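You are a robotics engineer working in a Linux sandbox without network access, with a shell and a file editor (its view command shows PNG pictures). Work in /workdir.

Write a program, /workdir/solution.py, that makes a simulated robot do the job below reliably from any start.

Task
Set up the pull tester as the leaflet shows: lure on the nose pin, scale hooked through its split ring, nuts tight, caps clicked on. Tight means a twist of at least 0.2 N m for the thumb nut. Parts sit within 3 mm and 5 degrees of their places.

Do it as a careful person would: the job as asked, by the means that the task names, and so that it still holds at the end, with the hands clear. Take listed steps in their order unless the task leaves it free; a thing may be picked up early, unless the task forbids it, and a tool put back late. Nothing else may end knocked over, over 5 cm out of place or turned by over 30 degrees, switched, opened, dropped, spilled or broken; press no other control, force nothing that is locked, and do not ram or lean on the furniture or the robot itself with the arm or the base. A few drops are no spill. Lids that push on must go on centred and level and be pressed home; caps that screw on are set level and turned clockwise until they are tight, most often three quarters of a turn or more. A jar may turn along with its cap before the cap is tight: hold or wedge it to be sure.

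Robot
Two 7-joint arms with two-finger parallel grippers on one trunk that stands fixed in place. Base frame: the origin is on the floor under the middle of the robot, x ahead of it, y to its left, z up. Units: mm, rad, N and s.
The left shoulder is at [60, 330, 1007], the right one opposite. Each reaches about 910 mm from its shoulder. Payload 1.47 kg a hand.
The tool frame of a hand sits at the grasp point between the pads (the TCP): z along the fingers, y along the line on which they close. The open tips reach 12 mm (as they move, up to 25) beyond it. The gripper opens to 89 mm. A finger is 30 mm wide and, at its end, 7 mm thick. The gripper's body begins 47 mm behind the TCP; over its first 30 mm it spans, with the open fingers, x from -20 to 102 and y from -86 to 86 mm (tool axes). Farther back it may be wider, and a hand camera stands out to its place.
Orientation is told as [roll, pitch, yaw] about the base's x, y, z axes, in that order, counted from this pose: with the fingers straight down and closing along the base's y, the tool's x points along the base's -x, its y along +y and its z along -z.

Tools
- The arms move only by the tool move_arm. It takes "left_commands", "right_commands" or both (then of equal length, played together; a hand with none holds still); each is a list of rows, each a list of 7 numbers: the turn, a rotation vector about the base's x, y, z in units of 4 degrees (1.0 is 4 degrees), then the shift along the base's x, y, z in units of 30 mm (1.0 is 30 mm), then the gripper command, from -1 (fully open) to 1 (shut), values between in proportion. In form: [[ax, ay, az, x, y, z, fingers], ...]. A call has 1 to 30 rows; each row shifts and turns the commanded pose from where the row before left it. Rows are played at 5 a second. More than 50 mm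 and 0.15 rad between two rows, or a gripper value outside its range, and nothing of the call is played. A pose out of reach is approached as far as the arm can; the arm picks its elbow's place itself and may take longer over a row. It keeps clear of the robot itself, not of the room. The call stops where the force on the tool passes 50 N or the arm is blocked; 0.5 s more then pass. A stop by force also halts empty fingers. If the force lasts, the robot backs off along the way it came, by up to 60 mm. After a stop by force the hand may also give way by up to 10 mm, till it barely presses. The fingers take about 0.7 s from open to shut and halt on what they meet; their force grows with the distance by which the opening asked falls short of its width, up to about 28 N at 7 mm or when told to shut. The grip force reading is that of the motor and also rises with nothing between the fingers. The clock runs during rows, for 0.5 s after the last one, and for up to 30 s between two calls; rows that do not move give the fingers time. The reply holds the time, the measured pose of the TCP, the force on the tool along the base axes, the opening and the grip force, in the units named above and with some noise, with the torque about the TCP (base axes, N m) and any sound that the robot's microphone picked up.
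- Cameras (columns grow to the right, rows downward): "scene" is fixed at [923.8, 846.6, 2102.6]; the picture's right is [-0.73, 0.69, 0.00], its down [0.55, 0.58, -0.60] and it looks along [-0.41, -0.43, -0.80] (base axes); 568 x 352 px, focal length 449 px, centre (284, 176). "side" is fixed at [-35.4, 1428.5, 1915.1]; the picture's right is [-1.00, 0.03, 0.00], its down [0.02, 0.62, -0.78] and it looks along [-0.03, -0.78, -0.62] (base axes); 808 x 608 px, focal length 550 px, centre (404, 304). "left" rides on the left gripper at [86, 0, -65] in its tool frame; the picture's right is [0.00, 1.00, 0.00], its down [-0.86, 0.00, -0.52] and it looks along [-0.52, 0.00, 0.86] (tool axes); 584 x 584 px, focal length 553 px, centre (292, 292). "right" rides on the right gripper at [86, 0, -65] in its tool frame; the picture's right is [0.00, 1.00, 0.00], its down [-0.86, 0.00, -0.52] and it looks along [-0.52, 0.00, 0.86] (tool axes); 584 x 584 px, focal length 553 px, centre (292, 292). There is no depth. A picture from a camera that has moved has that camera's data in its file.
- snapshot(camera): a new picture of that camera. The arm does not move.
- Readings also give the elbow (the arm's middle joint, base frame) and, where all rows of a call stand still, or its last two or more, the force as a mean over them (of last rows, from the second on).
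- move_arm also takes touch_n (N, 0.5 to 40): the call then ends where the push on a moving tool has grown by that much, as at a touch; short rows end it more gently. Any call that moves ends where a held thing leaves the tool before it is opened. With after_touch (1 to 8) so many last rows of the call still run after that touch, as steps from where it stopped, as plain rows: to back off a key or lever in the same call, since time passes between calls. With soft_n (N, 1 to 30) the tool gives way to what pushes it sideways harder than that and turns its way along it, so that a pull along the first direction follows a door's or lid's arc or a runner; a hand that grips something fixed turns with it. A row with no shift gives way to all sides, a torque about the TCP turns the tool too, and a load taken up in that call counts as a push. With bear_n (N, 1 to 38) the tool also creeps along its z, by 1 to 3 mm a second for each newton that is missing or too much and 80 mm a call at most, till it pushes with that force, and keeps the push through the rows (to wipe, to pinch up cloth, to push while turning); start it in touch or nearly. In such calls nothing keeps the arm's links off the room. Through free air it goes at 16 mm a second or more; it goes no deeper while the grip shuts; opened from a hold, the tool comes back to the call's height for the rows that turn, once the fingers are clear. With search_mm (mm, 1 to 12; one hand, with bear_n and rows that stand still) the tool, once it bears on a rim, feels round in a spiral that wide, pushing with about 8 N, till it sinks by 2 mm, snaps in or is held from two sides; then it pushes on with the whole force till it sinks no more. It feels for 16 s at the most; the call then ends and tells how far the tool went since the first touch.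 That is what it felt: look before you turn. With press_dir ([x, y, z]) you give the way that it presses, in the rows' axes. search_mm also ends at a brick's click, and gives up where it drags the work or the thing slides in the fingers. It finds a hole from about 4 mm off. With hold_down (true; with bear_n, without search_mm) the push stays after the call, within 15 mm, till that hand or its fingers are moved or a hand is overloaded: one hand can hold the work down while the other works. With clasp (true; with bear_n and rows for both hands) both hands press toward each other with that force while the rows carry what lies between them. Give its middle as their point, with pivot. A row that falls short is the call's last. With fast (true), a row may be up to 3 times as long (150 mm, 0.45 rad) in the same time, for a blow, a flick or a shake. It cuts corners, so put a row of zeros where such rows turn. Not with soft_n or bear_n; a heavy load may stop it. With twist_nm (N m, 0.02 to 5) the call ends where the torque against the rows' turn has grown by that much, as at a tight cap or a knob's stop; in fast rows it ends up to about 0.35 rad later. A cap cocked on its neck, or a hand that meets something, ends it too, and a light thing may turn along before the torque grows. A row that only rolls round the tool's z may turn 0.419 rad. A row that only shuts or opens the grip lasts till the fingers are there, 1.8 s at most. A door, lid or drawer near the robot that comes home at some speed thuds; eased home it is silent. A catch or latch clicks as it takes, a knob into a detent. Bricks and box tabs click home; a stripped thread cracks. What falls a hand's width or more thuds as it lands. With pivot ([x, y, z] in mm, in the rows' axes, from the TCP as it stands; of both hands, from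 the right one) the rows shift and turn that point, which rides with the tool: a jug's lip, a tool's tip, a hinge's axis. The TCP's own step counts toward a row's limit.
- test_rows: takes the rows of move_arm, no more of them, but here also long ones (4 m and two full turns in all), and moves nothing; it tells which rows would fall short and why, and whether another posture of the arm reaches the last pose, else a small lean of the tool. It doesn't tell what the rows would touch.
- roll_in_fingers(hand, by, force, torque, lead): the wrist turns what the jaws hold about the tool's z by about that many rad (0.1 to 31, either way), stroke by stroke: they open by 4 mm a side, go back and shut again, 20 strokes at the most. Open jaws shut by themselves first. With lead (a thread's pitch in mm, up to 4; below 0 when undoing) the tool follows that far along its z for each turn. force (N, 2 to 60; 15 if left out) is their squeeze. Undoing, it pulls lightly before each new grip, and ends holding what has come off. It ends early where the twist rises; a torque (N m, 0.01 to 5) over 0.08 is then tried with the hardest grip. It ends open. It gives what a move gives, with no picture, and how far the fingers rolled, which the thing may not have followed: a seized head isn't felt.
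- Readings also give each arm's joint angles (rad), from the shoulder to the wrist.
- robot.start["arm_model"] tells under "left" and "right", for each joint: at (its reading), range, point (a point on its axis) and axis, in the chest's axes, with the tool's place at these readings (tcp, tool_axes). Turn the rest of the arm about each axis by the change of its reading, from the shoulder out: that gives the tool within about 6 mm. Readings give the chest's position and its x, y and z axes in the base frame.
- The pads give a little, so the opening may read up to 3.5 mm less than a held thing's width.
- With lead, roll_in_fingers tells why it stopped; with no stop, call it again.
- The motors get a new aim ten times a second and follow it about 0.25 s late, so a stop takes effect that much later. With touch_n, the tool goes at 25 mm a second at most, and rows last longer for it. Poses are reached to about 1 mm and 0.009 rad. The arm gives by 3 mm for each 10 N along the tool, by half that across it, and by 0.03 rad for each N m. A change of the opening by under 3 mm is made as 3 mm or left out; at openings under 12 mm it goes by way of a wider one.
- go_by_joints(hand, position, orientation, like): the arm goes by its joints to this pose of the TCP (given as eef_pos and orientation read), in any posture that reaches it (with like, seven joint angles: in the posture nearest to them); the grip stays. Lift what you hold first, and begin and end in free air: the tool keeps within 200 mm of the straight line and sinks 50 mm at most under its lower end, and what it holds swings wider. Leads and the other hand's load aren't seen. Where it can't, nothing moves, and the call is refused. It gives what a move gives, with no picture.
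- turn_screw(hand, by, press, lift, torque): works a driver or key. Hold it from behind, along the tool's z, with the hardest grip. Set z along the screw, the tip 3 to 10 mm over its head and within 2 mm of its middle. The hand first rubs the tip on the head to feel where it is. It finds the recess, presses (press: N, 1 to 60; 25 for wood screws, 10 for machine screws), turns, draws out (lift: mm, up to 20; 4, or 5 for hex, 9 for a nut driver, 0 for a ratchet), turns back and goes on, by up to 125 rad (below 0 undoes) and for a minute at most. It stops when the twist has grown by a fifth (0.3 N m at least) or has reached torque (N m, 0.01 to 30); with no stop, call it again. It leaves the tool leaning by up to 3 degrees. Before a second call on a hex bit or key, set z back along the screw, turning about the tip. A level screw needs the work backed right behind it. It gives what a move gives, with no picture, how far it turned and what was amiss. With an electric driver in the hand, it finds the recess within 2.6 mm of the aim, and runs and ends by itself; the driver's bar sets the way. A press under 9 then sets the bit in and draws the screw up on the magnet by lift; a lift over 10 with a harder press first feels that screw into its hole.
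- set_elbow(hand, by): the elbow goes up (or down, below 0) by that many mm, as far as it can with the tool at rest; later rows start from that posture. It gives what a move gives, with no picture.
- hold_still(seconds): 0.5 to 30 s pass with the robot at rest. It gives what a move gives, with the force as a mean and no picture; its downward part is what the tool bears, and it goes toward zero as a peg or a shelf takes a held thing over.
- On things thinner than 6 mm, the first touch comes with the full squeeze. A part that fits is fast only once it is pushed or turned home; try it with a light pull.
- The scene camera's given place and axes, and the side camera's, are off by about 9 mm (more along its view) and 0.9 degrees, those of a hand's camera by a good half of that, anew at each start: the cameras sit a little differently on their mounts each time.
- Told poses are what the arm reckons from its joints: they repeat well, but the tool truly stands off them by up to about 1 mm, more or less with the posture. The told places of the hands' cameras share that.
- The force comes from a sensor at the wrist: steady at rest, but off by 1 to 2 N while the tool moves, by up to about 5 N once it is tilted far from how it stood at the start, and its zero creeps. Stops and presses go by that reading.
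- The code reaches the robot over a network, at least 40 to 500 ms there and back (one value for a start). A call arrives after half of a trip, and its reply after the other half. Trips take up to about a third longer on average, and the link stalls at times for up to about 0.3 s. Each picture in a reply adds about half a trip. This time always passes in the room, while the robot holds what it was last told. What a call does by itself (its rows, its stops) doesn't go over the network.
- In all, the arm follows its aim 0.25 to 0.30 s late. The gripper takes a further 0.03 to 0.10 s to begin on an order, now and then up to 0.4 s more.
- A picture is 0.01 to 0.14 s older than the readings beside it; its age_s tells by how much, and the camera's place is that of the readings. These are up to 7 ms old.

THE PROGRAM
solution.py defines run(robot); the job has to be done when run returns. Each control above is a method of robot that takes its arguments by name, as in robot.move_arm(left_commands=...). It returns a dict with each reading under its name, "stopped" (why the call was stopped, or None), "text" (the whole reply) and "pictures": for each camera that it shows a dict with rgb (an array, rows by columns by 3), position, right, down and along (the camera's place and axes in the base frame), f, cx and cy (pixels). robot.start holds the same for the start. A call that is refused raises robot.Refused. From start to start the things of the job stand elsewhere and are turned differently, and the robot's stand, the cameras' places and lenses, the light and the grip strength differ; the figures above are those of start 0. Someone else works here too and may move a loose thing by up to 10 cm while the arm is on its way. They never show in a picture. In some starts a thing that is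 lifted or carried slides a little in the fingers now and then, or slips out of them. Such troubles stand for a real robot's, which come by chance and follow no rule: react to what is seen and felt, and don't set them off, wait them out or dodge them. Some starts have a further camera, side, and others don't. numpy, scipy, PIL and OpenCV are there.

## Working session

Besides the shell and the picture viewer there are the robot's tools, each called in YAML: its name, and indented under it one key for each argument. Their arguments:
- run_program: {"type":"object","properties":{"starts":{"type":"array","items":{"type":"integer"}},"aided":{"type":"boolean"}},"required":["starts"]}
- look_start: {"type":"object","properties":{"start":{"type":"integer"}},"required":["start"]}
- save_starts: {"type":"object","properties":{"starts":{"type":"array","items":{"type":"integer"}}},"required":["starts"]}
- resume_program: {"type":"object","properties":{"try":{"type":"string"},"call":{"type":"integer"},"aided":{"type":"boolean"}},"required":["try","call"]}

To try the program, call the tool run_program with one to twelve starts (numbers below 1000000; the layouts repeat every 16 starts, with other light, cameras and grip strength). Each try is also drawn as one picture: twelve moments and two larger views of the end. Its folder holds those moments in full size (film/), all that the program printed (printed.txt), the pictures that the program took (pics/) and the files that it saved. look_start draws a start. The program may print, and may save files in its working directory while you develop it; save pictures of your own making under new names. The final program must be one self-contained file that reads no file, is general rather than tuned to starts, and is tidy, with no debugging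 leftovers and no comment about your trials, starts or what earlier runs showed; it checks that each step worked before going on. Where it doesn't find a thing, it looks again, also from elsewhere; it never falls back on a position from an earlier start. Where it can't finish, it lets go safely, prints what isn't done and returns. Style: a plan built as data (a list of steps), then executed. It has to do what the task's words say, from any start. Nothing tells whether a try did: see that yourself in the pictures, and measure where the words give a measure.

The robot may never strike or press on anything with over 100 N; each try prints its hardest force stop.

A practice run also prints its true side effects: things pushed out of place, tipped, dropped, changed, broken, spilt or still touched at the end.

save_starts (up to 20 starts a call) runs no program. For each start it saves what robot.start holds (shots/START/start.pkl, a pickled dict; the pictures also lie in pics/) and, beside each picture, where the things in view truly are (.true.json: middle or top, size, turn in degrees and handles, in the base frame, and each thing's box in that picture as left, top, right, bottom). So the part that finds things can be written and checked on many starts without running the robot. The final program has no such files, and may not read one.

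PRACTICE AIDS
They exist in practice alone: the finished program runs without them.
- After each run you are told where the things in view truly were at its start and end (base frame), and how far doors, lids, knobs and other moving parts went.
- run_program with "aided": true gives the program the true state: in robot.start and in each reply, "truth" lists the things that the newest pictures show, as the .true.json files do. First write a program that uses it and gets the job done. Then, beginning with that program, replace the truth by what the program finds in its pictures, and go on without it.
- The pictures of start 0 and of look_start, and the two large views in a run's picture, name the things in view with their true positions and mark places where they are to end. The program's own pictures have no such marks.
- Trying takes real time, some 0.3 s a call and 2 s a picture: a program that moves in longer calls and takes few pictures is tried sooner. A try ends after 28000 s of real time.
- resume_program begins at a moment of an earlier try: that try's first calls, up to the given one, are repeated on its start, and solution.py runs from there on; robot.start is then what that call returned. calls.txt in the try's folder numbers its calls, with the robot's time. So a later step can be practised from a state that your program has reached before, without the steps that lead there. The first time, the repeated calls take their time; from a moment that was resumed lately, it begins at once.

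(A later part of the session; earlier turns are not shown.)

```bash
cd /workdir; ls; ls runs | tail -20; wc -l src/* dev/*.py; tail -5 /tmp/mem.log
```

```text
data
dev
pics
runs
shots
solution.py
src
start0
tab.py
010_start0
011_start0
011_start11
011_start13
011_start8
012_start0
013_start0
013_start11
013_start12
013_start14
013_start5
013_start8
014_start13
014_start33
014_start34
014_start35
014_start36
014_start39
014_start41
014_start46
   269 src/a_geom.py
    62 src/b2_hand.py
   192 src/b_parts.py
   206 src/c_vision.py
   387 src/d_search.py
   188 src/e_arm.py
   269 src/f_plan.py
   464 src/g_job.py
    94 dev/base.py
     3 dev/build.py
     4 dev/ed.py
    28 dev/exp_nut.py
   114 dev/fit0.py
    26 dev/g1.py
     7 dev/g2.py
    50 dev/g3.py
    17 dev/g4.py
    14 dev/g5.py
     6 dev/g6.py
    23 dev/g7.py
    16 dev/gr.py
    33 dev/hand_set.py
   129 dev/hooks.py
    31 dev/hs2.py
    13 dev/k0.py
    15 dev/meas.py
    15 dev/mk.py
    14 dev/mont.py
    30 dev/off.py
    36 dev/p1.py
    93 dev/p2.py
    20 dev/rc_set.py
    31 dev/refit_set.py
    47 dev/rp.py
  2037 dev/sol.py
     9 dev/t1.py
    13 dev/t2.py
    27 dev/t3.py
    39 dev/t4.py
    15 dev/t5.py
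    34 dev/t6.py
    19 dev/t7.py
    26 dev/t8.py
    19 dev/t9.py
     3 dev/v1.py
    10 dev/v2.py
  5197 total
Mem:            3984         318        3702          13         176        3666
  RSS     TIME CMD
11960 00:01:10 /process_api --firecracker-init --addr 0.0.0.0:2024 --max-ws-buff
 5064 00:00:00 bash /dev/fd/3
```

```bash
cd /workdir; cat src/g_job.py
```

```text
# ---------------------------------------------------------------------------
# The job
# ---------------------------------------------------------------------------

class Step:
    """One picture of the leaflet: a part, and its place in the bed's frame.

    entry: how high over its place the part can first touch what it goes onto;
    feel: whether it is felt into its holes;
    lead_in: (shift along y, height over the entry, tilt about x) for a part that goes in with one corner first;
    onto: the earlier steps whose parts a mishap may put out of place before this one is on;
    mates: (earlier step, point) pairs, for a part that goes onto others, however those have come to sit;
    rest: how far above its place it may come to rest, till it is screwed down (by `thread` mm) or pressed home."""

    def __init__(self, name, kind, place, turn=0.0, entry=0.0, feel=True, lead_in=((0, 1.5, 0), (0, -3, 0)),
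                 onto=(), mates=(), rest=0.0, thread=0.0):
        self.name, self.kind, self.place = name, kind, pose(place, rot(turn * EZ))
        self.entry, self.feel, self.lead_in, self.onto, self.mates = entry, feel, lead_in, onto, mates
        self.rest, self.thread, self.clicks = rest, thread, rest > 0 and not thread

    def way(self, side):
        """The last stretch of the part's way, as poses in the frame of its place, each with a pace."""
        lead_in = [(pose((0, side * y, self.entry + z), rot(side * tilt * EX)), SLOW) for y, z, tilt in self.lead_in]
        return lead_in + [(pose(min(self.thread + 3, self.entry - 3) * EZ), STEADY), (pose((self.thread - 1.5) * EZ), SLOW)]


CORNER_FIRST = ((2.5, 6, 0.12), (2.5, 0, 0.12), (-2, 0, 0.12), (-2, -5, 0), (0, -10, 0))
PLAN = [
    Step('cradle', CRADLE, (0, STUD_Y, 0), entry=50),
    Step('lure', LURE, (0, 104, 21), entry=9, feel=False),
    Step('bridge', BRIDGE, (0, STUD_Y, 12), entry=38, onto=['lure']),
    Step('far nut', NUT, (STUD_X, STUD_Y, 38), entry=12, rest=8, thread=6.4),
    Step('near nut', NUT, (-STUD_X, STUD_Y, 38), entry=12, rest=8, thread=6.4),
    Step('lever', LEVER, PIVOT, turn=0.015, entry=21.5),
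    Step('pivot cap', PIVOT_CAP, (*PIVOT[:2], 12), entry=10, rest=5),
    Step('scale', SCALE, (0, -51, 18.2), entry=17, feel=False, onto=['lever']),
    Step('peg cap', PEG_CAP, (0, -130.45, 31), entry=11, rest=5,
         onto=['lever', 'scale'], mates=[('lever', (PEG_X, 0, 0))]),
    Step('left post', POST, (SOCKET_X, SOCKET_YS[0] + 0.3, 0), entry=13),
    Step('right post', POST, (SOCKET_X, SOCKET_YS[1] - 0.3, 0), turn=PI, entry=13),
    Step('guard', GUARD, (SOCKET_X, 22, 14), entry=46, feel=False, lead_in=CORNER_FIRST,
         onto=['left post', 'right post'], mates=[('left post', (0, -4, 0)), ('right post', (0, -4, 0))]),
]
STEPS = {step.name: step for step in PLAN}
PLAN += [STEPS['lever'], STEPS['scale']]        # these two can still shift, so they get a last look
SEARCH_ORDER = (CRADLE, SCALE, LEVER, BRIDGE, LURE, GUARD, POST, NUT, PEG_CAP, PIVOT_CAP)
SWEEPS = [np.array(shift, float) for shift in ((0, 0, 0), (-50, 70, -30), (30, -70, -60))]
TRIES = 25


class Job:
    def __init__(self, robot):
        readings = dict(robot.start)
        self.arms = [Arm(robot, name, readings) for name in ('left', 'right')]
        self.troubles = (Setback, robot.Refused)
        self.room, self.parts = None, {}
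        self.fitted = set()         # the steps that have been seen done
        self.unseen = []            # the kinds of part that the last sweep did not find
        self.random = np.random.default_rng(0)

    # -- looking

    def ground(self, without=None):
        return Ground(self.room.table, self.room.without(without)) if self.room else Ground(TABLE_HEIGHT, [])

    def use(self, arm):
        for other in self.arms:
            if other is not arm:
                other.park(self.ground())
        return arm

    def view_from(self, arm, T):
        if arm.opening < WIDEST:
            arm.fingers(WIDEST)
        self.use(arm).travel(T, self.ground())
        return arm.look()

    def sweep(self, shift):
        """Pictures of the whole table from above."""
        views = []
        for arm in self.arms:
            for x, y in ((620, 490), (700, 350), (620, 210), (700, 70)):
                eye = np.array([x, y * arm.side, TABLE_HEIGHT + 450]) + shift
                T = facing(eye, eye + (15, 0.1 * eye[1], -450), EX)
                if np.isfinite(arm.strain(T)):
                    views.append(self.view_from(arm, T))
        return views

    def close_views(self, target, distance, count, taken=(), arms=None, rolled=0.0, without=None):
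        views = list(taken)
        for _ in range(count):
            choice = choose_view(arms or self.arms, target, distance, self.ground(), self.ground(without), views, rolled)
            views.append(self.view_from(*choice))
        return views

    def survey(self):
        """Finds board, bed and leaflet, learns how the hands' cameras sit, and finds the parts."""
        views = []
        for shift in SWEEPS:
            views += self.sweep(shift)
            found = find_board(views)
            if found is not None:
                break
        else:
            raise Setback('the board is not to be seen')
        board, bed = Thing(BOARD, found), Thing(BED, found @ pose(BED_ON_BOARD))
        calibrate(views, [board, bed], ROUGH[:2], 1)
        for arm in self.arms:
            arm.lens.grey = board_grey([view for view in views if view.lens is arm.lens], board, bed)
        self.room = Room(board, bed)
        self.room.add_leaflet(views)
        close = []
        for arm in self.arms[::-1]:
            close += self.close_views(apply(bed.T, (0, 70 * arm.side, 5)), 245, 4, arms=[arm], rolled=3)
        calibrate(views + close, [board, bed], ROUGH + FINE, 6)
        self.room.level()
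        for view in views:
            view.colours = None
        self.room.chart_table(views)
        self.gather(views)

    def missing(self):
        kinds = [step.kind for step in STEPS.values()]
        for thing in self.room.things:
            if thing.kind in kinds:
                kinds.remove(thing.kind)
        return sorted(kinds, key=SEARCH_ORDER.index)

    def gather(self, views, middle=WORKSPACE[0], half=WORKSPACE[1], phantoms=()):
        """Adds the missing parts that these views show, but none where a phantom was taken for one."""
        for kind in self.missing():
            thing = Search(kind, views, self.room, self.room.things + list(phantoms)).find(middle, half)
            if thing:
                self.room.things.append(thing)

    def refit_bed(self, views):
        """Follows the bed, which stands loose, and the parts on it."""
        bed = self.room.bed
        if np.mean([view.inside(view.project(apply(bed.T, bed.shape.skin))).mean() for view in views]) < 0.1:
            return
        for _ in range(8):
            before = bed.T
            fit(views, {bed: [0.8, 0.8, 0.1, 1e-4, 1e-4, 0.005]}, self.room.things, ROUGH + FINE)
            for thing in self.room.things:
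                if thing.home is not None:
                    thing.T = bed.T @ thing.home
            if norm(offset(before, bed.T) * (1, 1, 1, 0, 0, 150)) < 1:
                break

    def refit(self, thing, views, middle, half):
        """Brings a part's pose up to date, and tells whether the views show it."""
        level = math.inf if thing.home is None else thing.home[2, 3] + 1
        search = Search(thing.kind, views, self.room, self.room.without(thing), level)
        found = search.find(middle, half, [thing.T] if search.weigh(thing.T)[2] > 0.3 else [])
        if found:
            thing.T, thing.views = found.T, views
        return bool(found)

    def inspect(self, thing):
        """Looks closely at a part and at what lies round it; a part that is no longer there is forgotten."""
        middle, distance = thing.middle, max(205, 2.5 * norm(thing.shape.hull - thing.kind.middle).max())
        views = self.close_views(middle, distance, 2, without=thing)
        self.refit_bed(views)
        if not self.refit(thing, views, middle, (50, 50)):
            views = self.close_views(middle, 330, 1, views, without=thing)
            if not self.refit(thing, views, middle, (150, 150)):
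                self.room.things.remove(thing)
            return False
        for other in self.room.loose():
            if other is not thing and norm(other.middle - middle) < 130 + other.shape.radius:
                self.recheck(other, views)
        self.gather(views, middle, (170, 170))
        return norm(thing.middle - middle) < 45

    def recheck(self, thing, views):
        """Forgets a part if these views show its spot, and not the part."""
        search = Search(thing.kind, views, self.room, self.room.without(thing))
        if search.weigh(thing.T)[2] > 0.7:
            again = search.sharpen(thing.T, ROUGH + FINE, thing.kind.leaning(thing.T) < 0.04)
            if not search.likely(again):
                self.room.things.remove(thing)
            elif not thing.views:
                thing.T = again.T

    def locate(self, step):
        """The part for this step, seen closely just now."""
        sweeps, phantoms = SWEEPS[1:] + SWEEPS, []
        for _ in range(12):
            if self.parts.get(step.name) not in self.room.things:
                goal = apply(self.room.bed.T, step.place[:3, 3])
                self.parts[step.name] = min((thing for thing in self.room.loose() if thing.kind is step.kind),
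                                            key=lambda thing: norm(thing.middle - goal), default=None)
            thing = self.parts[step.name]
            if sweeps and (not thing or any(kind not in self.unseen for kind in self.missing())):
                self.gather(self.sweep(sweeps.pop(0)), phantoms=phantoms[1:])
                self.unseen = self.missing()
            elif thing and self.inspect(thing):
                return thing
            elif thing and thing not in self.room.things:
                phantoms.append(thing)
        raise Impasse(f'the {step.kind.name} is not to be found')

    def check_load(self, arm):
        """Sees where the bed is, and how the part sits in the fingers."""
        view, thing = arm.look(), arm.held
        thing.T = view.tool @ arm.grip
        thing.T = find_in_hand(view, thing, self.room.without(thing))
        self.refit_bed([view])
        arm.grip = inv(view.tool) @ thing.T
        thing.T = arm.T @ arm.grip

    # -- places

    def place(self, step, T=None):
        """Where the part is to end; of its turns that are all the same, the one nearest to T."""
        goal = self.room.bed.T @ step.place
        if step.mates:
            meant = np.array([apply(self.room.bed.T @ STEPS[name].place, point) for name, point in step.mates])
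            actual = np.array([apply(self.parts[name].T, point) for name, point in step.mates])
            if len(meant) > 1:
                goal = turned(goal, swing(meant[1] - meant[0], actual[1] - actual[0]) * EZ, goal[:3, 3])
            goal = shifted(goal, (actual - meant).mean(0) * (1, 1, 0))
        if T is None:
            return goal
        if step.kind.round:
            D = inv(goal) @ T
            return goal @ pose(R=rot(math.atan2(D[1, 0] - D[0, 1], D[0, 0] + D[1, 1]) * EZ))
        return max(goal @ step.kind.spins, key=lambda spun: (spun * T)[:3, :3].sum())

    def sits(self, thing, step, proud=0.0, slack=1.0):
        """Whether the part is in its place, or at most so many mm above it."""
        goal, centre = self.place(step, thing.T), (thing.shape.hull.max(0) + thing.shape.hull.min(0)) / 2
        shift = apply(thing.T, centre) - apply(goal, centre)
        turn = offset(goal, thing.T)[3:] * ((1, 0.4, 1) if thing.kind is LURE else 1)
        return norm(shift[:2]) < 2.3 * slack and -2.5 < shift[2] < proud + 1.5 * slack and norm(turn) < 0.07 * slack

    # -- handling

    def rise(self, arm):
        clear = shifted(arm.T, 25 * (EZ if arm.held else approach(arm.T)))
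        arm.move((clear, STEADY), (arm.above(clear, self.room.table), QUICK / 2))

    def descend(self, arm, T, height):
        """Goes over a pose of the tool, and down to this height above it."""
        hover = arm.raised(T, height)
        self.use(arm).travel(arm.above(hover, self.room.table), self.ground(arm.held))
        arm.move((hover, QUICK), touch_n=6)

    def pick(self, thing, carry):
        arm, thing.T = carry.arm, carry.start
        relative = inv(carry.start) @ carry.tool
        tips = apply(carry.tool, hand_outline(carry.width, carry.width)[:16])[:, 2].min()
        self.descend(arm, shifted(carry.tool, 20 * approach(carry.tool)),
                     max(apply(thing.T, thing.shape.hull)[:, 2].max() - tips, 10))
        view = arm.look()
        if not confirm(thing, view, self.room):
            raise Setback(f'the {thing.kind.name} is no longer where it was')
        tool = thing.T @ relative
        if np.ptp(apply(thing.T, thing.shape.hull)[:, 2]) < 5:
            tool = shifted(tool, -EZ)       # so that the fingertips brush the ground as they shut
        arm.fingers(carry.width + 2 * SLACK)
        arm.follow([(shifted(tool, 20 * approach(tool)), STEADY), (shifted(tool, 4 * approach(tool)), STEADY),
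                    (tool, SLOW)], touch_n=5)
        if norm(arm.T[:3, 3] - tool[:3, 3]) > 2.5:
            raise Miss(f'the fingers did not get round the {thing.kind.name}')
        arm.fingers(0)
        if not -4 < arm.read('gripper_width') - carry.width < 2.5:
            arm.fingers(carry.width + 2 * SLACK)
            raise Miss(f'the fingers did not close on the {thing.kind.name}')
        slid = offset(np.eye(4), inv(arm.T) @ thing.T @ carry.grasp) * (1, 0, 1, 0, 1, 0)
        arm.held, arm.grip = thing, stepped(np.eye(4), slid) @ inv(carry.grasp)

    def let_go(self, arm, width):
        arm.held = None
        arm.fingers(width + 2 * SLACK)

    def set_down(self, arm, T):
        self.descend(arm, T @ inv(arm.grip), 20)
        self.check_load(arm)
        tool = T @ inv(arm.grip)
        arm.follow([(shifted(tool, 15 * EZ), STEADY), (shifted(tool, 4 * EZ), STEADY), (shifted(tool, -3 * EZ), SLOW)],
                   touch_n=3)
        if arm.T[2, 3] > tool[2, 3] + 6:
            raise Setback(f'something lies where the {arm.held.kind.name} was to be set down')

    def seat(self, arm, step, end):
        thing = arm.held
        self.descend(arm, end @ inv(arm.grip), step.entry + 8)
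        for attempt in range(4):
            self.check_load(arm)
            aside = 0.5 * attempt * self.random.normal(size=3) * (1, 1, 0)
            place, tool = (shifted(T, aside) for T in (self.place(step), self.place(step, thing.T) @ inv(arm.grip)))
            far_off = norm(arm.T[:2, 3] - tool[:2, 3]) > 5
            arm.move((shifted(tool, (step.entry + 5) * EZ), STEADY), touch_n=6)
            if far_off:
                continue
            arm.follow([(place @ T @ inv(place) @ tool, pace) for T, pace in step.way((-1) ** attempt)], touch_n=4)
            if step.feel and arm.T[2, 3] > tool[2, 3] + max(step.rest - 1, 1):
                arm.stay(3, bear_n=8, search_mm=4, press_dir=[0, 0, -1])
            arm.stay()
            self.check_load(arm)
            if self.sits(thing, step, step.rest, 1.4) or arm.snapped:
                return
            arm.move((shifted(arm.T, (tool[2, 3] + step.entry + 8 - arm.T[2, 3]) * EZ), STEADY))
        raise Setback(f'the {step.name} does not go into its place')

    def plan(self, thing, step, doubt, focuses):
        """A carry toward the part's place; the more doubt there is, the more it may differ from the last one."""
        grasps = Grasps(step.kind)
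        goal = Station(self.arms, step.kind, self.place(step), self.ground(thing), step.entry + 8)
        return plan_carry(self.arms, thing, goal, self.room, norm(grasps.spot[:, :2]) / 12 * step.feel,
                          doubt * self.random.random((len(self.arms), len(grasps.T))),
                          [focus + doubt * self.random.normal(size=2) * (15, 50) for focus in focuses])

    def bring(self, thing, step, doubt):
        """Carries the part to its place, or to the next stopover on the way there. A cap is pushed home at once."""
        carry = self.plan(thing, step, doubt, FOCUSES)
        arm, arm.snapped = carry.arm, False
        try:
            self.pick(thing, carry)
            self.rise(arm)
            if not carry.last:
                self.set_down(arm, carry.end)
            else:
                self.seat(arm, step, carry.end)
                if step.clicks and not arm.snapped:
                    arm.follow([(shifted(arm.T, -14 * EZ), SLOW)], touch_n=12)
        except self.troubles:
            self.put_back(arm, carry.start)
            raise
        finally:
            self.let_go(arm, carry.width)
            self.rise(arm)
            thing.caught = thing.fast = step.clicks and arm.snapped

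    def put_back(self, arm, T):
        """Sets down what the hand holds where it came from, or failing that, on what is under it."""
        try:
            if arm.held:
                self.rise(arm)
                self.set_down(arm, T)
        except self.troubles:
            if arm.held:
                arm.follow([(shifted(arm.T, (self.room.table - arm.T[2, 3]) * EZ), STEADY)], touch_n=4)

    def slide(self, thing, step, doubt):
        """Puts a fitted part that has shifted back in its place, without lifting it."""
        carry = self.plan(thing, step, doubt, [])
        arm = carry.arm
        try:
            self.pick(thing, carry)
            tool = self.place(step, thing.T) @ inv(arm.grip)
            arm.follow([(shifted(tool, (arm.T[2, 3] - tool[2, 3]) * EZ), SLOW)], touch_n=4)
        finally:
            self.let_go(arm, carry.width)
            self.rise(arm)

    def shove(self, thing):
        """Pushes a part that can't be gripped where it lies out into the open."""
        arm, (first, last) = choose_shove(self.arms, thing, self.room, self.random)
        self.descend(arm, first, 45)
        try:
            arm.fingers(0)
            arm.follow([(first, STEADY)], touch_n=4)
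            arm.follow([(shifted(last, (arm.T[2, 3] - first[2, 3]) * EZ), STEADY)], touch_n=5)
        finally:
            self.rise(arm)

    def screw(self, nut, step):
        """Turns the nut down till it resists, and on till the fingers only slip over its flats."""
        place = self.place(step)
        twister = Twister(self.arms, place, self.ground(nut))
        arm, turned_by, resisted = twister.arm, 0, False
        due = (nut.T[2, 3] - place[2, 3] + 1) / PITCH * 2 * PI + 3.5
        self.descend(arm, twister.tool(0), 35)
        try:
            arm.fingers(twister.width + 2 * SLACK)
            arm.move((twister.tool(0), STEADY), touch_n=6)
            nut.caught = True
            while turned_by < (step.thread / PITCH + 4) * 2 * PI:
                angle, stopped = twister.stroke(2 * TIGHT if resisted else TIGHT)
                turned_by += max(angle, 1.5)
                if stopped and not resisted:
                    due, resisted = turned_by + 3.5, True
                if turned_by > due:
                    if twister.test() > TIGHT:
                        nut.fast = True
                        return
                    due, resisted = turned_by + 2 * PI, False
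            raise Setback(f'the {step.name} does not get tight')
        finally:
            self.let_go(arm, twister.width)
            self.rise(arm)

    def press(self, cap, step):
        """Pushes a cap home with the ends of the shut fingers. One that takes a second push silently was home before."""
        top = apply(cap.T, cap.shape.hull[:, 2].max() * EZ)
        cost, arm, (tool,) = rate_pushes(self.arms, top[None], [self.ground(cap)])
        if np.isinf(cost):
            raise Setback(f'no hand can press the {step.name}')
        self.descend(arm, tool, 20)
        try:
            arm.snapped = False
            arm.fingers(0)
            arm.follow([(shifted(tool, 4 * EZ), STEADY), (shifted(tool, -6 * EZ), SLOW)], touch_n=4)
            arm.stay(12, bear_n=26, press_dir=[0, 0, -1])
        finally:
            self.rise(arm)
        cap.caught, cap.fast = True, arm.snapped or cap.caught

    def carry_out(self, step):
        """Looks at the step's part and does the next thing that it needs, till a look shows that it needs nothing."""
        doubt, misses, shaken = 0, 0, False
        for _ in range(TRIES):
            try:
                thing = self.locate(step)
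                if norm(thing.middle - apply(self.place(step), step.kind.middle)) > 15:
                    thing.home, thing.caught, thing.fast = None, False, False
                if thing.caught or self.sits(thing, step, step.rest):
                    if thing.fast or not step.rest:
                        thing.home = inv(self.room.bed.T) @ thing.T
                        self.fitted.add(step.name)
                        return
                    (self.press if step.clicks else self.screw)(thing, step)
                elif step.name in self.fitted and self.sits(thing, step, slack=6):
                    self.slide(thing, step, doubt)
                elif shaken and step.onto:
                    for name in step.onto:
                        self.carry_out(STEPS[name])
                elif misses == 2:
                    self.shove(thing)
                else:
                    thing.home = None
                    self.bring(thing, step, doubt)
                misses, shaken = 0, False
            except self.troubles as trouble:
                print(f'{step.name}: {trouble}')
                doubt = min(doubt + (not isinstance(trouble, Slip)), 3)
                misses = misses + 1 if isinstance(trouble, Miss) else 0
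                shaken = not misses
        raise Impasse(f'the {step.name} could not be fitted')

    def finish(self):
        """Takes the hands away."""
        for arm in self.arms:
            try:
                arm.park(self.ground())
            except self.troubles as trouble:
                print(f'The {arm.name} hand is not parked: {trouble}')


def run(robot):
    job, left = Job(robot), list(PLAN)
    try:
        job.survey()
        while left:
            job.carry_out(left[0])
            left.pop(0)
    except (Impasse, *job.troubles) as reason:
        print(f'Stopped: {reason}.')
    job.finish()
    print('Not done: ' + ', '.join(step.name for step in left) if left else 'The pull tester is set up.')
```

```bash
cd /workdir; cat src/a_geom.py src/b_parts.py
```

```text
import collections
import functools
import itertools
import math
import operator

import cv2
import numpy as np
from scipy.spatial import ConvexHull
from scipy.spatial.transform import Rotation

# ---------------------------------------------------------------------------
# Poses: 4 x 4 matrices, mm and rad
# ---------------------------------------------------------------------------

EX, EY, EZ = np.eye(3)
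PI = math.pi


def dot(a, b):
    return np.einsum('...i,...i', a, b)


def norm(v):
    return np.sqrt(dot(v, v))


def unit(v):
    return v / np.maximum(norm(v), 1e-12)[..., None]


def rot(vector):
    vector = np.array(vector, float)
    return Rotation.from_rotvec(vector.reshape(-1, 3)).as_matrix().reshape(vector.shape + (3,))


def rotvec(R):
    return Rotation.from_matrix(R).as_rotvec()


def pose(p=(0, 0, 0), R=np.eye(3)):
    p, R = np.asarray(p, float), np.asarray(R, float)
    T = np.zeros(np.broadcast_shapes(p.shape[:-1], R.shape[:-2]) + (4, 4))
    T[..., :3, :3], T[..., :3, 3], T[..., 3, 3] = R, p, 1
    return T


def inv(T):
    Rt = np.swapaxes(T[..., :3, :3], -1, -2)
    return pose(-(Rt @ T[..., :3, 3:])[..., 0], Rt)


def apply(T, points):
    points = np.asarray(points, float)
    if points.ndim == 1:
        return T[..., :3, :3] @ points + T[..., :3, 3]
    return points @ np.swapaxes(T[..., :3, :3], -1, -2) + T[..., None, :3, 3]


def shifted(T, d):
    return pose(d) @ T


def turned(T, vector, about):
    """T turned by a rotation vector about a point, both in the base frame."""
    R = rot(vector)
    return pose(about - (R @ np.asarray(about, float)[..., None])[..., 0], R) @ T


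def stepped(T, step):
    """T moved by six numbers in its own axes: a shift, then a rotation vector."""
    step = np.asarray(step, float)
    return T @ pose(step[..., :3], rot(step[..., 3:]))


def offset(A, B):
    """The six numbers with which stepped() takes A to B."""
    D = inv(A) @ B
    return np.concatenate([D[..., :3, 3], rotvec(D[..., :3, :3])], -1)


def swing(a, b):
    """The shortest rotation vector that takes direction a to direction b."""
    axis = np.cross(a, b)
    if norm(axis) < 1e-9:
        axis = np.cross(a, EX if abs(a[0]) < 0.9 else EY)
    return unit(axis) * math.acos(np.clip(unit(a) @ unit(b), -1, 1))


def thinned(points, cell):
    """One of the points for each cube of that size."""
    return points[np.unique(np.floor(points / cell), axis=0, return_index=True)[1]]


def wrap(angle):
    return (angle + PI) % (2 * PI) - PI


# ---------------------------------------------------------------------------
# Shapes: convex solids, with the edges and the surface that a camera sees
# ---------------------------------------------------------------------------

class Shape:
    """A rigid body, built up by box(), lathe(), wire() and hole()."""

    def __init__(self, step=2.0):
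        self.step = step
        self.solids = []      # corners, planes
        self.creases = []     # point, tangent, both faces' normals, weight
        self.rounds = []      # centre, two half axes, axis, taper, weight
        self.patches = []     # (point, normal, area), colour
        self.holes = []

    def spread(self, length, least=1, step=None):
        n = max(least, int(length / (step or self.step) + 0.61))
        return (np.arange(n) + 0.5) / n

    def solid(self, corners):
        planes = ConvexHull(corners).equations
        planes = planes[np.unique(planes.round(3) + 0.0, axis=0, return_index=True)[1]]
        self.solids.append((np.array(corners, float), planes))

    def box(self, xs, ys, zs, colour, weight=1.0, bevel=0.0):
        low, high = np.sort(np.array([xs, ys, zs], float), axis=1).T
        size, mid, axes = high - low, (high + low) / 2, np.eye(3)
        self.solid(list(itertools.product(*zip(low, high))))
        for i in range(3):
            j, k = (i + 1) % 3, (i + 2) % 3
            for a, b in itertools.product((-1, 1), repeat=2):
                line = mid + axes[j] * a * (size[j] / 2 - bevel) + axes[k] * b * (size[k] / 2 - bevel)
                for t in self.spread(size[i] - 2 - 2 * bevel) - 0.5:
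                    p = line + axes[i] * t * (size[i] - 2 - 2 * bevel)
                    if bevel:
                        self.rounds.append([*p, *axes[j] * bevel, *axes[k] * bevel, *axes[i], 0, weight])
                    else:
                        self.creases.append([*p, *axes[i], *axes[j] * a, *axes[k] * b, weight])
            us, vs = (self.spread(size[m], 1, 2 * self.step) - 0.5 for m in (j, k))
            for a, u, v in itertools.product((-1, 1), us, vs):
                p = mid + size * (axes[i] * a / 2 + axes[j] * u + axes[k] * v)
                self.patches.append(([*p, *axes[i] * a, size[j] * size[k] / len(us) / len(vs)], colour))
        return self

    def lathe(self, centre, profile, colour, axes=np.eye(3), weight=1.0, rims=(0, -1)):
        """A convex body of revolution; profile lists (height, radius) upward along axes[2]."""
        profile, centre = np.array(profile, float), np.array(centre, float)
        u, v, w = np.array(axes, float)
        sides = np.arange(12) * PI / 6
        self.solid([centre + w * h + r * (u * math.cos(a) + v * math.sin(a))
                    for h, r in profile for a in sides])
        closed = np.vstack([[profile[0, 0], 0], profile, [profile[-1, 0], 0]])
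        slopes = np.diff(closed, axis=0)

        def normal(i, a):
            return unit(slopes[i, 0] * (u / (u @ u) * math.cos(a) + v / (v @ v) * math.sin(a))
                        - slopes[i, 1] * w)

        for i, (dh, dr) in enumerate(slopes):
            length = math.hypot(dh, dr)
            if dh > 0:
                for h, r in closed[i] + self.spread(length)[:, None] * slopes[i]:
                    self.rounds.append([*centre + w * h, *u * r, *v * r, *w, dr / dh / r, weight])
            ts = self.spread(length, 1, 1.5 * self.step)
            for h, r in closed[i] + ts[:, None] * slopes[i]:
                turns = 2 * PI * self.spread(2 * PI * r, 4, 2 * self.step)
                for a in turns:
                    p = centre + w * h + r * (u * math.cos(a) + v * math.sin(a))
                    area = length / len(ts) * PI * r * (norm(u) + norm(v)) / len(turns)
                    self.patches.append(([*p, *normal(i, a), area], colour))
        for i in np.array(rims, int) % len(profile):
            h, r = profile[i]
            for a in 2 * PI * self.spread(2 * PI * r, 10):
                p = centre + w * h + r * (u * math.cos(a) + v * math.sin(a))
                self.creases.append([*p, *unit(v * math.cos(a) - u * math.sin(a)),
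                                     *normal(i, a), *normal(i + 1, a), weight])
        return self

    def tent(self, depth, width, height, colour):
        """A folded sheet standing along y; only the foot of its -x face is drawn in detail."""
        self.solid([(x, y, z) for y in (-width, width) for x, z in ((-depth, 0), (0, height), (depth, 0))])
        up = unit([depth, 0, height])
        out, foot, slope = np.cross(up, EY), -depth * EX, math.hypot(depth, height)
        for y in (2 * self.spread(2 * width) - 1) * width:
            self.creases.append([*foot + y * EY + 2 * up, *EY, *out, *out, 1])
        for s in self.spread(slope) * slope:
            self.creases += [[*foot + y * EY + s * up, *up, *out, *out, 1] for y in (-width, width)]
            for y in (2 * self.spread(2 * width) - 1) * width:
                self.patches.append(([*foot + y * EY + s * up, *out, self.step ** 2], colour))
        return self

    def paint(self, where, colour):
        self.patches = [(patch, colour if where(patch) else old) for patch, old in self.patches]

    def wire(self, points, radius, weight=1.0):
        points = np.array(points, float)
            R = rot(swing(EZ, b - a)).T
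            for t in self.spread(norm(b - a)):
                self.rounds.append([*a + t * (b - a), *R[0] * radius, *R[1] * radius, *R[2], 0, weight])
        return self

    def ring(self, centre, radius, thickness, weight=1.0):
        turns = np.linspace(0, 2 * PI, 25)
        return self.wire([np.add(centre, radius * np.array([math.cos(a), math.sin(a), 0]))
                          for a in turns], thickness / 2, weight)

    def hole(self, centre, radius, up=1, weight=1.5):
        self.holes.append((np.array(centre, float), radius))
        for a in 2 * PI * self.spread(2 * PI * radius, 14):
            out = np.array([math.cos(a), math.sin(a), 0])
            self.creases.append([*centre + radius * out, *np.cross(EZ, out), *EZ * up, *EZ * up, weight])
        return self

    def depth(self, points):
        """Each point's distance from each solid, below zero inside it."""
        return np.maximum.reduceat(points @ self.planes[:, :3].T + self.planes[:, 3], self.firsts, axis=-1)

    def done(self):
        """Drops what lies buried between the solids, and packs the rest into arrays."""
        self.planes = np.vstack([planes for _, planes in self.solids])
        self.firsts = np.cumsum([0] + [len(planes) for _, planes in self.solids[:-1]])

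        def buried(points):
            return self.depth(points).min(-1) < 0

        creases = np.array(self.creases).reshape(-1, 13)
        p, one, two = creases[:, :3], creases[:, 6:9] * 0.1, creases[:, 9:12] * 0.1
        a, b, outside = buried(p + one - two), buried(p - one + two), buried(p + one + two)
        creases[outside, 12] *= 0.1
        self.creases = creases[(norm(one - two) == 0) | ~((a & b) | ((a | b) & ~outside))]
        self.rounds = np.array(self.rounds).reshape(-1, 14)
        self.to_round = np.linalg.inv(self.rounds[:, 3:12].reshape(-1, 3, 3))
        patches = np.array([patch for patch, _ in self.patches])
        colours = np.array([colour for _, colour in self.patches], object)
        for centre, radius in self.holes:
            colours[norm(patches[:, :3] - centre) < radius * 0.8] = 'any'
        free = ~buried(patches[:, :3] + 0.6 * patches[:, 3:6])
        self.patches, self.colours = patches[free], colours[free]
        self.points = np.vstack([corners for corners, _ in self.solids] + [self.rounds[:, :3]])
        self.hull = self.points[ConvexHull(self.points).vertices]
        self.radius = norm(self.hull).max()
        self.cloud = np.vstack([self.points, self.creases[:, :3], self.patches[:, :3]])
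        self.skin = np.vstack([thinned(self.hull, 5), thinned(self.cloud, 14)])
        return self

    def hides(self, eye, points):
        """Which points the shape hides from the eye, all in its own frame."""
        height = points @ self.planes[:, :3].T + self.planes[:, 3] + 0.15
        rate = unit(eye - points) @ self.planes[:, :3].T
        cross = -height / np.where(np.abs(rate) < 1e-9, 1e-9, rate)
        enter = np.maximum.reduceat(np.where(rate < -1e-9, cross, 0.5), self.firsts, axis=1)
        leave = np.minimum.reduceat(np.where(rate < -1e-9, 1e9, cross), self.firsts, axis=1)
        return ((leave > np.maximum(enter, 0.5)) & (enter < norm(eye - points)[:, None])).any(1)

    def edges(self, eye):
        """Points, tangents and weights of the edges that may show; eye in the shape's frame."""
        c, r = self.creases, self.rounds
        rays = unit(eye - c[:, :3])
        facing = np.stack([(c[:, 6:9] * rays).sum(1), (c[:, 9:12] * rays).sum(1)])
        shown = facing.max(0) > 0.08
        points, tangents, weights = [c[:, :3]], [c[:, 3:6]], [c[:, 12] * shown]
        local = np.einsum('ni,nij->nj', eye - r[:, :3], self.to_round)
        cosine = (1 + r[:, 12] * local[:, 2]) / np.hypot(local[:, 0], local[:, 1])
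        for side in (-1, 1):
            a = np.arctan2(local[:, 1], local[:, 0]) + side * np.arccos(np.clip(cosine, -1, 1))
            out = r[:, 3:6] * np.cos(a)[:, None] + r[:, 6:9] * np.sin(a)[:, None]
            points.append(r[:, :3] + out)
            tangents.append(unit(r[:, 9:12] + r[:, 12:13] * out))
            weights.append(r[:, 13] * (np.abs(cosine) < 0.97))
        return np.vstack(points), np.vstack(tangents), np.concatenate(weights)


# ---------------------------------------------------------------------------
# The things of the job. Each part is drawn the way round it sits on the bed.
# ---------------------------------------------------------------------------

SIDES = (-1, 1)
BOARD_THICKNESS, BED_THICKNESS = 10.0, 14.0
BED_ON_BOARD = (60, 23, BED_THICKNESS)
STUD_X, STUD_Y, STUD_TOP = 32, 107, 50
SOCKET_X, SOCKET_YS = -36, (59, -15)
PIVOT = (30, -130, 0)
PEG_X = -30


def board_shape():
    s = Shape(4).box((-120, 120), (-350, 350), (-BOARD_THICKNESS, 0), 'grey', 0.15)
    for y in (-225.2, -295.2):
        s.box((65.5, 104.5), (y - 5.8, y + 5.8), (0, 11), 'wood', 0.15)
    for i in SIDES:
        s.box((-75 + 3.3 * i, -75 + 10.5 * i), (-150, -100), (0, 11.5), 'wood', 0.15)
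    return s.done()


def bed_shape():
    s = Shape().box((-50, 50), (-180, 180), (-BED_THICKNESS, 0), 'blue', 0.2, bevel=1.5)
    for i in SIDES:
        s.lathe((STUD_X * i, STUD_Y, 0), [(0, 2.7), (28, 2.7)], 'steel', rims=())
        s.lathe((STUD_X * i, STUD_Y, 0), [(28, 2.9), (STUD_TOP - 1, 2.9), (STUD_TOP, 2.1)], 'steel', rims=(-1,))
        for y in SOCKET_YS:
            s.box((SOCKET_X - 12, SOCKET_X + 12), (y + 9.3 * i, y + 12 * i), (0, 12.6), 'steel')
            s.box((SOCKET_X + 9.3 * i, SOCKET_X + 12 * i), (y - 9.3, y + 9.3), (0, 12.6), 'steel')
    for y in (-10, -94):
        s.box((-20.1, 20.1), (y - 7, y + 7), (0, 18.2), 'white')
        for i in SIDES:
            s.box((16 * i, 20.1 * i), (y - 7, y + 7), (18.2, 24.5), 'white')
    s.lathe((0, 162.5, 0), [(0, 4.7), (16, 4.7)], 'steel').lathe((0, 162.5, 0), [(16, 1.2), (28.5, 1.2)], 'steel')
    s.lathe(PIVOT, [(0, 3.85), (21.3, 3.85)], 'steel').lathe((-37.7, -116.2, 0), [(0, 2.4), (10, 2.4)], 'steel')
    return s.done()


def leaflet_shape():
    return Shape(7).tent(96.5, 210, 265, 'paper').done()


def cradle_shape():
    s = Shape().box((-44, 44), (-28, 28), (0, 12), 'white')
    for i in SIDES:
        s.hole((STUD_X * i, 0, 12), 3.3).hole((STUD_X * i, 0, 0), 3.3, up=-1)
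        for j in SIDES:
            s.box((16 * i, 19 * i), (16 * j, 28 * j), (12, 17), 'white')
    return s.done()


def lure_shape():
    profile = [(-47, 2.6), (-38, 5.0), (-26, 7.6), (-12, 10.8), (2, 12.8), (16, 13.8), (26, 13.4), (36, 11.9),
               (44, 9.9), (50, 6.2), (53, 2.8), (54.5, 0.5)]
    s = Shape().lathe((0, 0, 0), profile, 'belly', axes=[0.66 * EZ, EX, EY], rims=())
    s.paint(lambda p: p[0] > -1, 'back')
    return s.ring((0, 58.5, 0), 4.15, 1.05).ring((0, -56.25, 0), 5.8, 1.2).done()


def bridge_shape():
    s = Shape().box((-43, 43), (-10.9, 10.9), (18.3, 26.2), 'orange')
    for i in SIDES:
        s.box((21.2 * i, 43 * i), (-10.9, 10.9), (0, 18.3), 'orange')
        s.hole((STUD_X * i, 0, 26.2), 3.4).hole((STUD_X * i, 0, 0), 3.4, up=-1)
    return s.done()


def nut_shape():
    s = Shape(1.5).lathe((0, 0, 0), [(0, 8), (3.8, 8)], 'brass', weight=0.5)
    s.lathe((0, 0, 0), [(3.8, 11.9), (4.8, 12.85), (13, 12.85), (14, 11.9)], 'brass')
    return s.hole((0, 0, 14), 3.4).hole((0, 0, 0), 3.4, up=-1).done()


def lever_shape():
    s = Shape().box((-84.8, 12), (-9.85, 9.85), (0, 11.8), 'steel')
    s.box((-124.7, -84.8), (-10.8, 10.8), (0, 15.3), 'red', bevel=2.5)
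    s.lathe((PEG_X, 0, 0), [(11.8, 7.45), (24, 7.45)], 'steel').lathe((PEG_X, 0, 0), [(24, 3.35), (42, 3.35)], 'steel')
    return s.hole((0, 0, 11.8), 4.47).done()


def cap_shape(colour, bore):
    s = Shape(1.5).lathe((0, 0, 0), [(0, 9.5), (13.7, 9.5), (15.3, 6), (16, 1)], colour, rims=(0, 1))
    return s.hole((0, 0, 0), bore, up=-1, weight=3).done()


def scale_shape():
    s = Shape().box((-14, 14), (-62, 62), (0, 16), 'brass')
    s.paint(lambda p: p[2] > 15.9, 'dial')
    s.ring((0, -80, 8), 8.45, 2.5).wire([(0, -62, 8), (0, -70.5, 8)], 1.25)
    return s.wire([(0, 62, 8.3), (0, 94, 8.3), (0, 97.4, 5), (0, 97.8, -4.4), (0, 97, -8.7)], 1, 1.5).done()


def post_shape():
    s = Shape(1.5).box((-7.9, 7.9), (-1.7, 7.9), (0, 60), 'black').box((-2.55, 2.55), (-7.9, -1.7), (0, 14), 'black')
    for i in SIDES:
        s.box((2.55 * i, 7.9 * i), (-7.9, -1.7), (0, 60), 'black')
    return s.done()


def guard_shape():
    return Shape().box((-1.85, 1.85), (-34.4, 34.4), (0, 62), 'amber').done()


class Kind:
    """What is known of a sort of part.

    rests: the directions that may point up where it lies;  spins: in how many turns about its z it is the same;
    twins: the turns about `middle` after which it looks nearly the same;
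    holds: closing axis, width, and middle and half size of the faces that the pads may take;
    rolls: (rest, lean) for a part that is let go leaning, and then tips the rest of the way;
    sheet: the thickness along x of a plain sheet, which is also the same upside down."""

    def __init__(self, name, shape, middle, rests=(), holds=(), spins=1, twins=(), rolls=(), sheet=0.0):
        self.name, self.shape, self.middle = name, shape, np.array(middle, float)
        self.holds, self.rolls, self.round, self.sheet = holds, rolls, spins > 2, sheet
        self.rests = [rot(swing(np.array(up, float), EZ)) for up in rests]
        self.spins = pose(R=rot(np.outer(np.arange(spins) * 2 * PI / spins, EZ)))
        if sheet:
            self.spins = np.vstack([self.spins, turned(self.spins, PI * EX, self.middle)])
        self.twins = [turned(np.eye(4), turn, self.middle) for turn in twins]
        if self.round:
            heights, turns = np.linspace(-0.98, 0.98, 60), 2.4 * np.arange(60)
            shakes = np.arccos(heights)[:, None] * np.column_stack([np.cos(turns), np.sin(turns), 0 * turns])
        else:
            shakes = [angle * axis for axis in np.eye(3) for angle in (-0.35, -0.15, 0.15, 0.35)]
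            shakes += list(np.outer(np.arange(1, 12) * PI / 6, np.eye(3)[np.ptp(shape.hull, axis=0).argmax()]))
        self.shakes = [turned(np.eye(4), turn, self.middle) for turn in shakes]
        ups = np.array(rests or [EZ], float)
        self.ups = np.vstack([ups @ spin[:3, :3] for spin in self.spins])

    def leaning(self, poses):
        """The angle by which the part is off lying flat."""
        return np.arccos(np.clip((poses[..., 2, :3] @ self.ups.T).max(-1), -1, 1))

    def levelled(self, T):
        up = self.ups[(self.ups @ T[2, :3]).argmax()]
        if self.round and up[2] == 0:
            up = unit(T[2, :3] * (1, 1, 0))
        return turned(T, swing(T[:3, :3] @ up, EZ), apply(T, self.middle))


FLIPS = (PI * EX, PI * EY, PI * EZ)
ANY_WAY = (EZ, EX, -EZ)
TO_UPRIGHT = [(0, rot(i * PI / 4 * EZ) @ (0.45 * EX)) for i in range(8)]
QUARTERS = [rotvec(rot(i * PI / 2 * EZ) @ rot(j * PI * EX)) for j in range(2) for i in range(4)][1:]

BOARD = Kind('board', board_shape(), (0, 0, 0))
BED = Kind('bed', bed_shape(), (0, 0, 0))
LEAFLET = Kind('leaflet', leaflet_shape(), (-96, 0, 0))
CRADLE = Kind('cradle', cradle_shape(), (0, 0, 6), (EZ, -EZ, EX), [(EY, 56, (0, 0, 6), (15, 0, 6))],
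              spins=2, twins=FLIPS[:1])
LURE = Kind('lure', lure_shape(), (0, 12, 0), (EZ, -EZ), [(EX, 27.6, (0, 13, 0), (0, 10, 3))], twins=FLIPS[1:2])
BRIDGE = Kind('bridge', bridge_shape(), (0, 0, 14), (EZ, EY, EX, -EZ),
              [(EY, 21.8, (0, 0, 22.2), (20, 0, 4))]
              + [(EY, 21.8, (32 * i, 0, 16), (11, 0, 10)) for i in SIDES]
              + [(EZ, 26.2, (32 * i, 0, 13.1), (11, 11, 0)) for i in SIDES], spins=2, twins=FLIPS[:1])
NUT = Kind('thumb nut', nut_shape(), (0, 0, 8.9), ANY_WAY, [(EY, 25.5, (0, 0, 8.9), (1.5, 0, 4.5))],
           spins=24, twins=FLIPS[:1], rolls=TO_UPRIGHT)
LEVER = Kind('lever', lever_shape(), (-45, 0, 7), (EZ, EY, -EY),
             [(EY, 19.7, (x, 0, 6), (15, 0, 6)) for x in (-5, -22, -45)] + [(EY, 21.6, (-103, 0, 8), (15, 0, 5))]
             + [(EZ, 11.8, (-61, 0, 5.9), (15, 10, 0))], rolls=[(0, 0.7 * i * EX) for i in SIDES])
PIVOT_CAP, PEG_CAP = (Kind(name, shape, (0, 0, 7.5), ANY_WAY, [(EY, 19, (0, 0, 7), (1, 0, 6.5))],
                           spins=24, twins=FLIPS[:1], rolls=TO_UPRIGHT + [(1, 0.4 * i * EY) for i in SIDES])
                      for name, shape in (('pivot cap', cap_shape('black', 4.25)), ('peg cap', cap_shape('yellow', 3.9))))
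SCALE = Kind('scale', scale_shape(), (0, 0, 8), (EZ, EX, -EX, -EZ),
             [(EX, 28, (0, y, 8), (0, 15, 8)) for y in (-40, -12, 0, 12, 40)]
             + [(EZ, 16, (x, y, 8), (7, 15, 0)) for x in (-7, 7) for y in (-25, 0, 25)],
             twins=FLIPS, rolls=[(0, 0.7 * i * EY) for i in SIDES])
POST = Kind('post', post_shape(), (0, 0, 30), (EZ, EX, -EX, EY, -EY, -EZ),
            [(EX, 15.8, (0, 0, z), (0, 8, 10)) for z in (14, 34, 50)]
            + [(EY, 15.8, (0, 0, z), (8, 0, 10)) for z in (14, 34, 50)], twins=QUARTERS)
GUARD = Kind('guard', guard_shape(), (0, 0, 31), (EZ, EX),
             [(EX, 3.7, (0, 0, 50), (0, 15, 12)), (EY, 68.8, (0, 0, 54), (1.8, 0, 8))],
             spins=2, twins=[PI / 2 * EX], sheet=3.7)


class Thing:
    """A body in the room.

    home: its pose on the bed, once it has been fitted there;  views: those in which it was last seen closely;
    caught: whether a thread or a catch holds it;  fast: whether it is tight, or has clicked home."""

    def __init__(self, kind, T):
        self.kind, self.shape, self.T = kind, kind.shape, T
        self.home, self.views, self.caught, self.fast = None, [], False, False

    @property
    def middle(self):
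        return apply(self.T, self.kind.middle)
```

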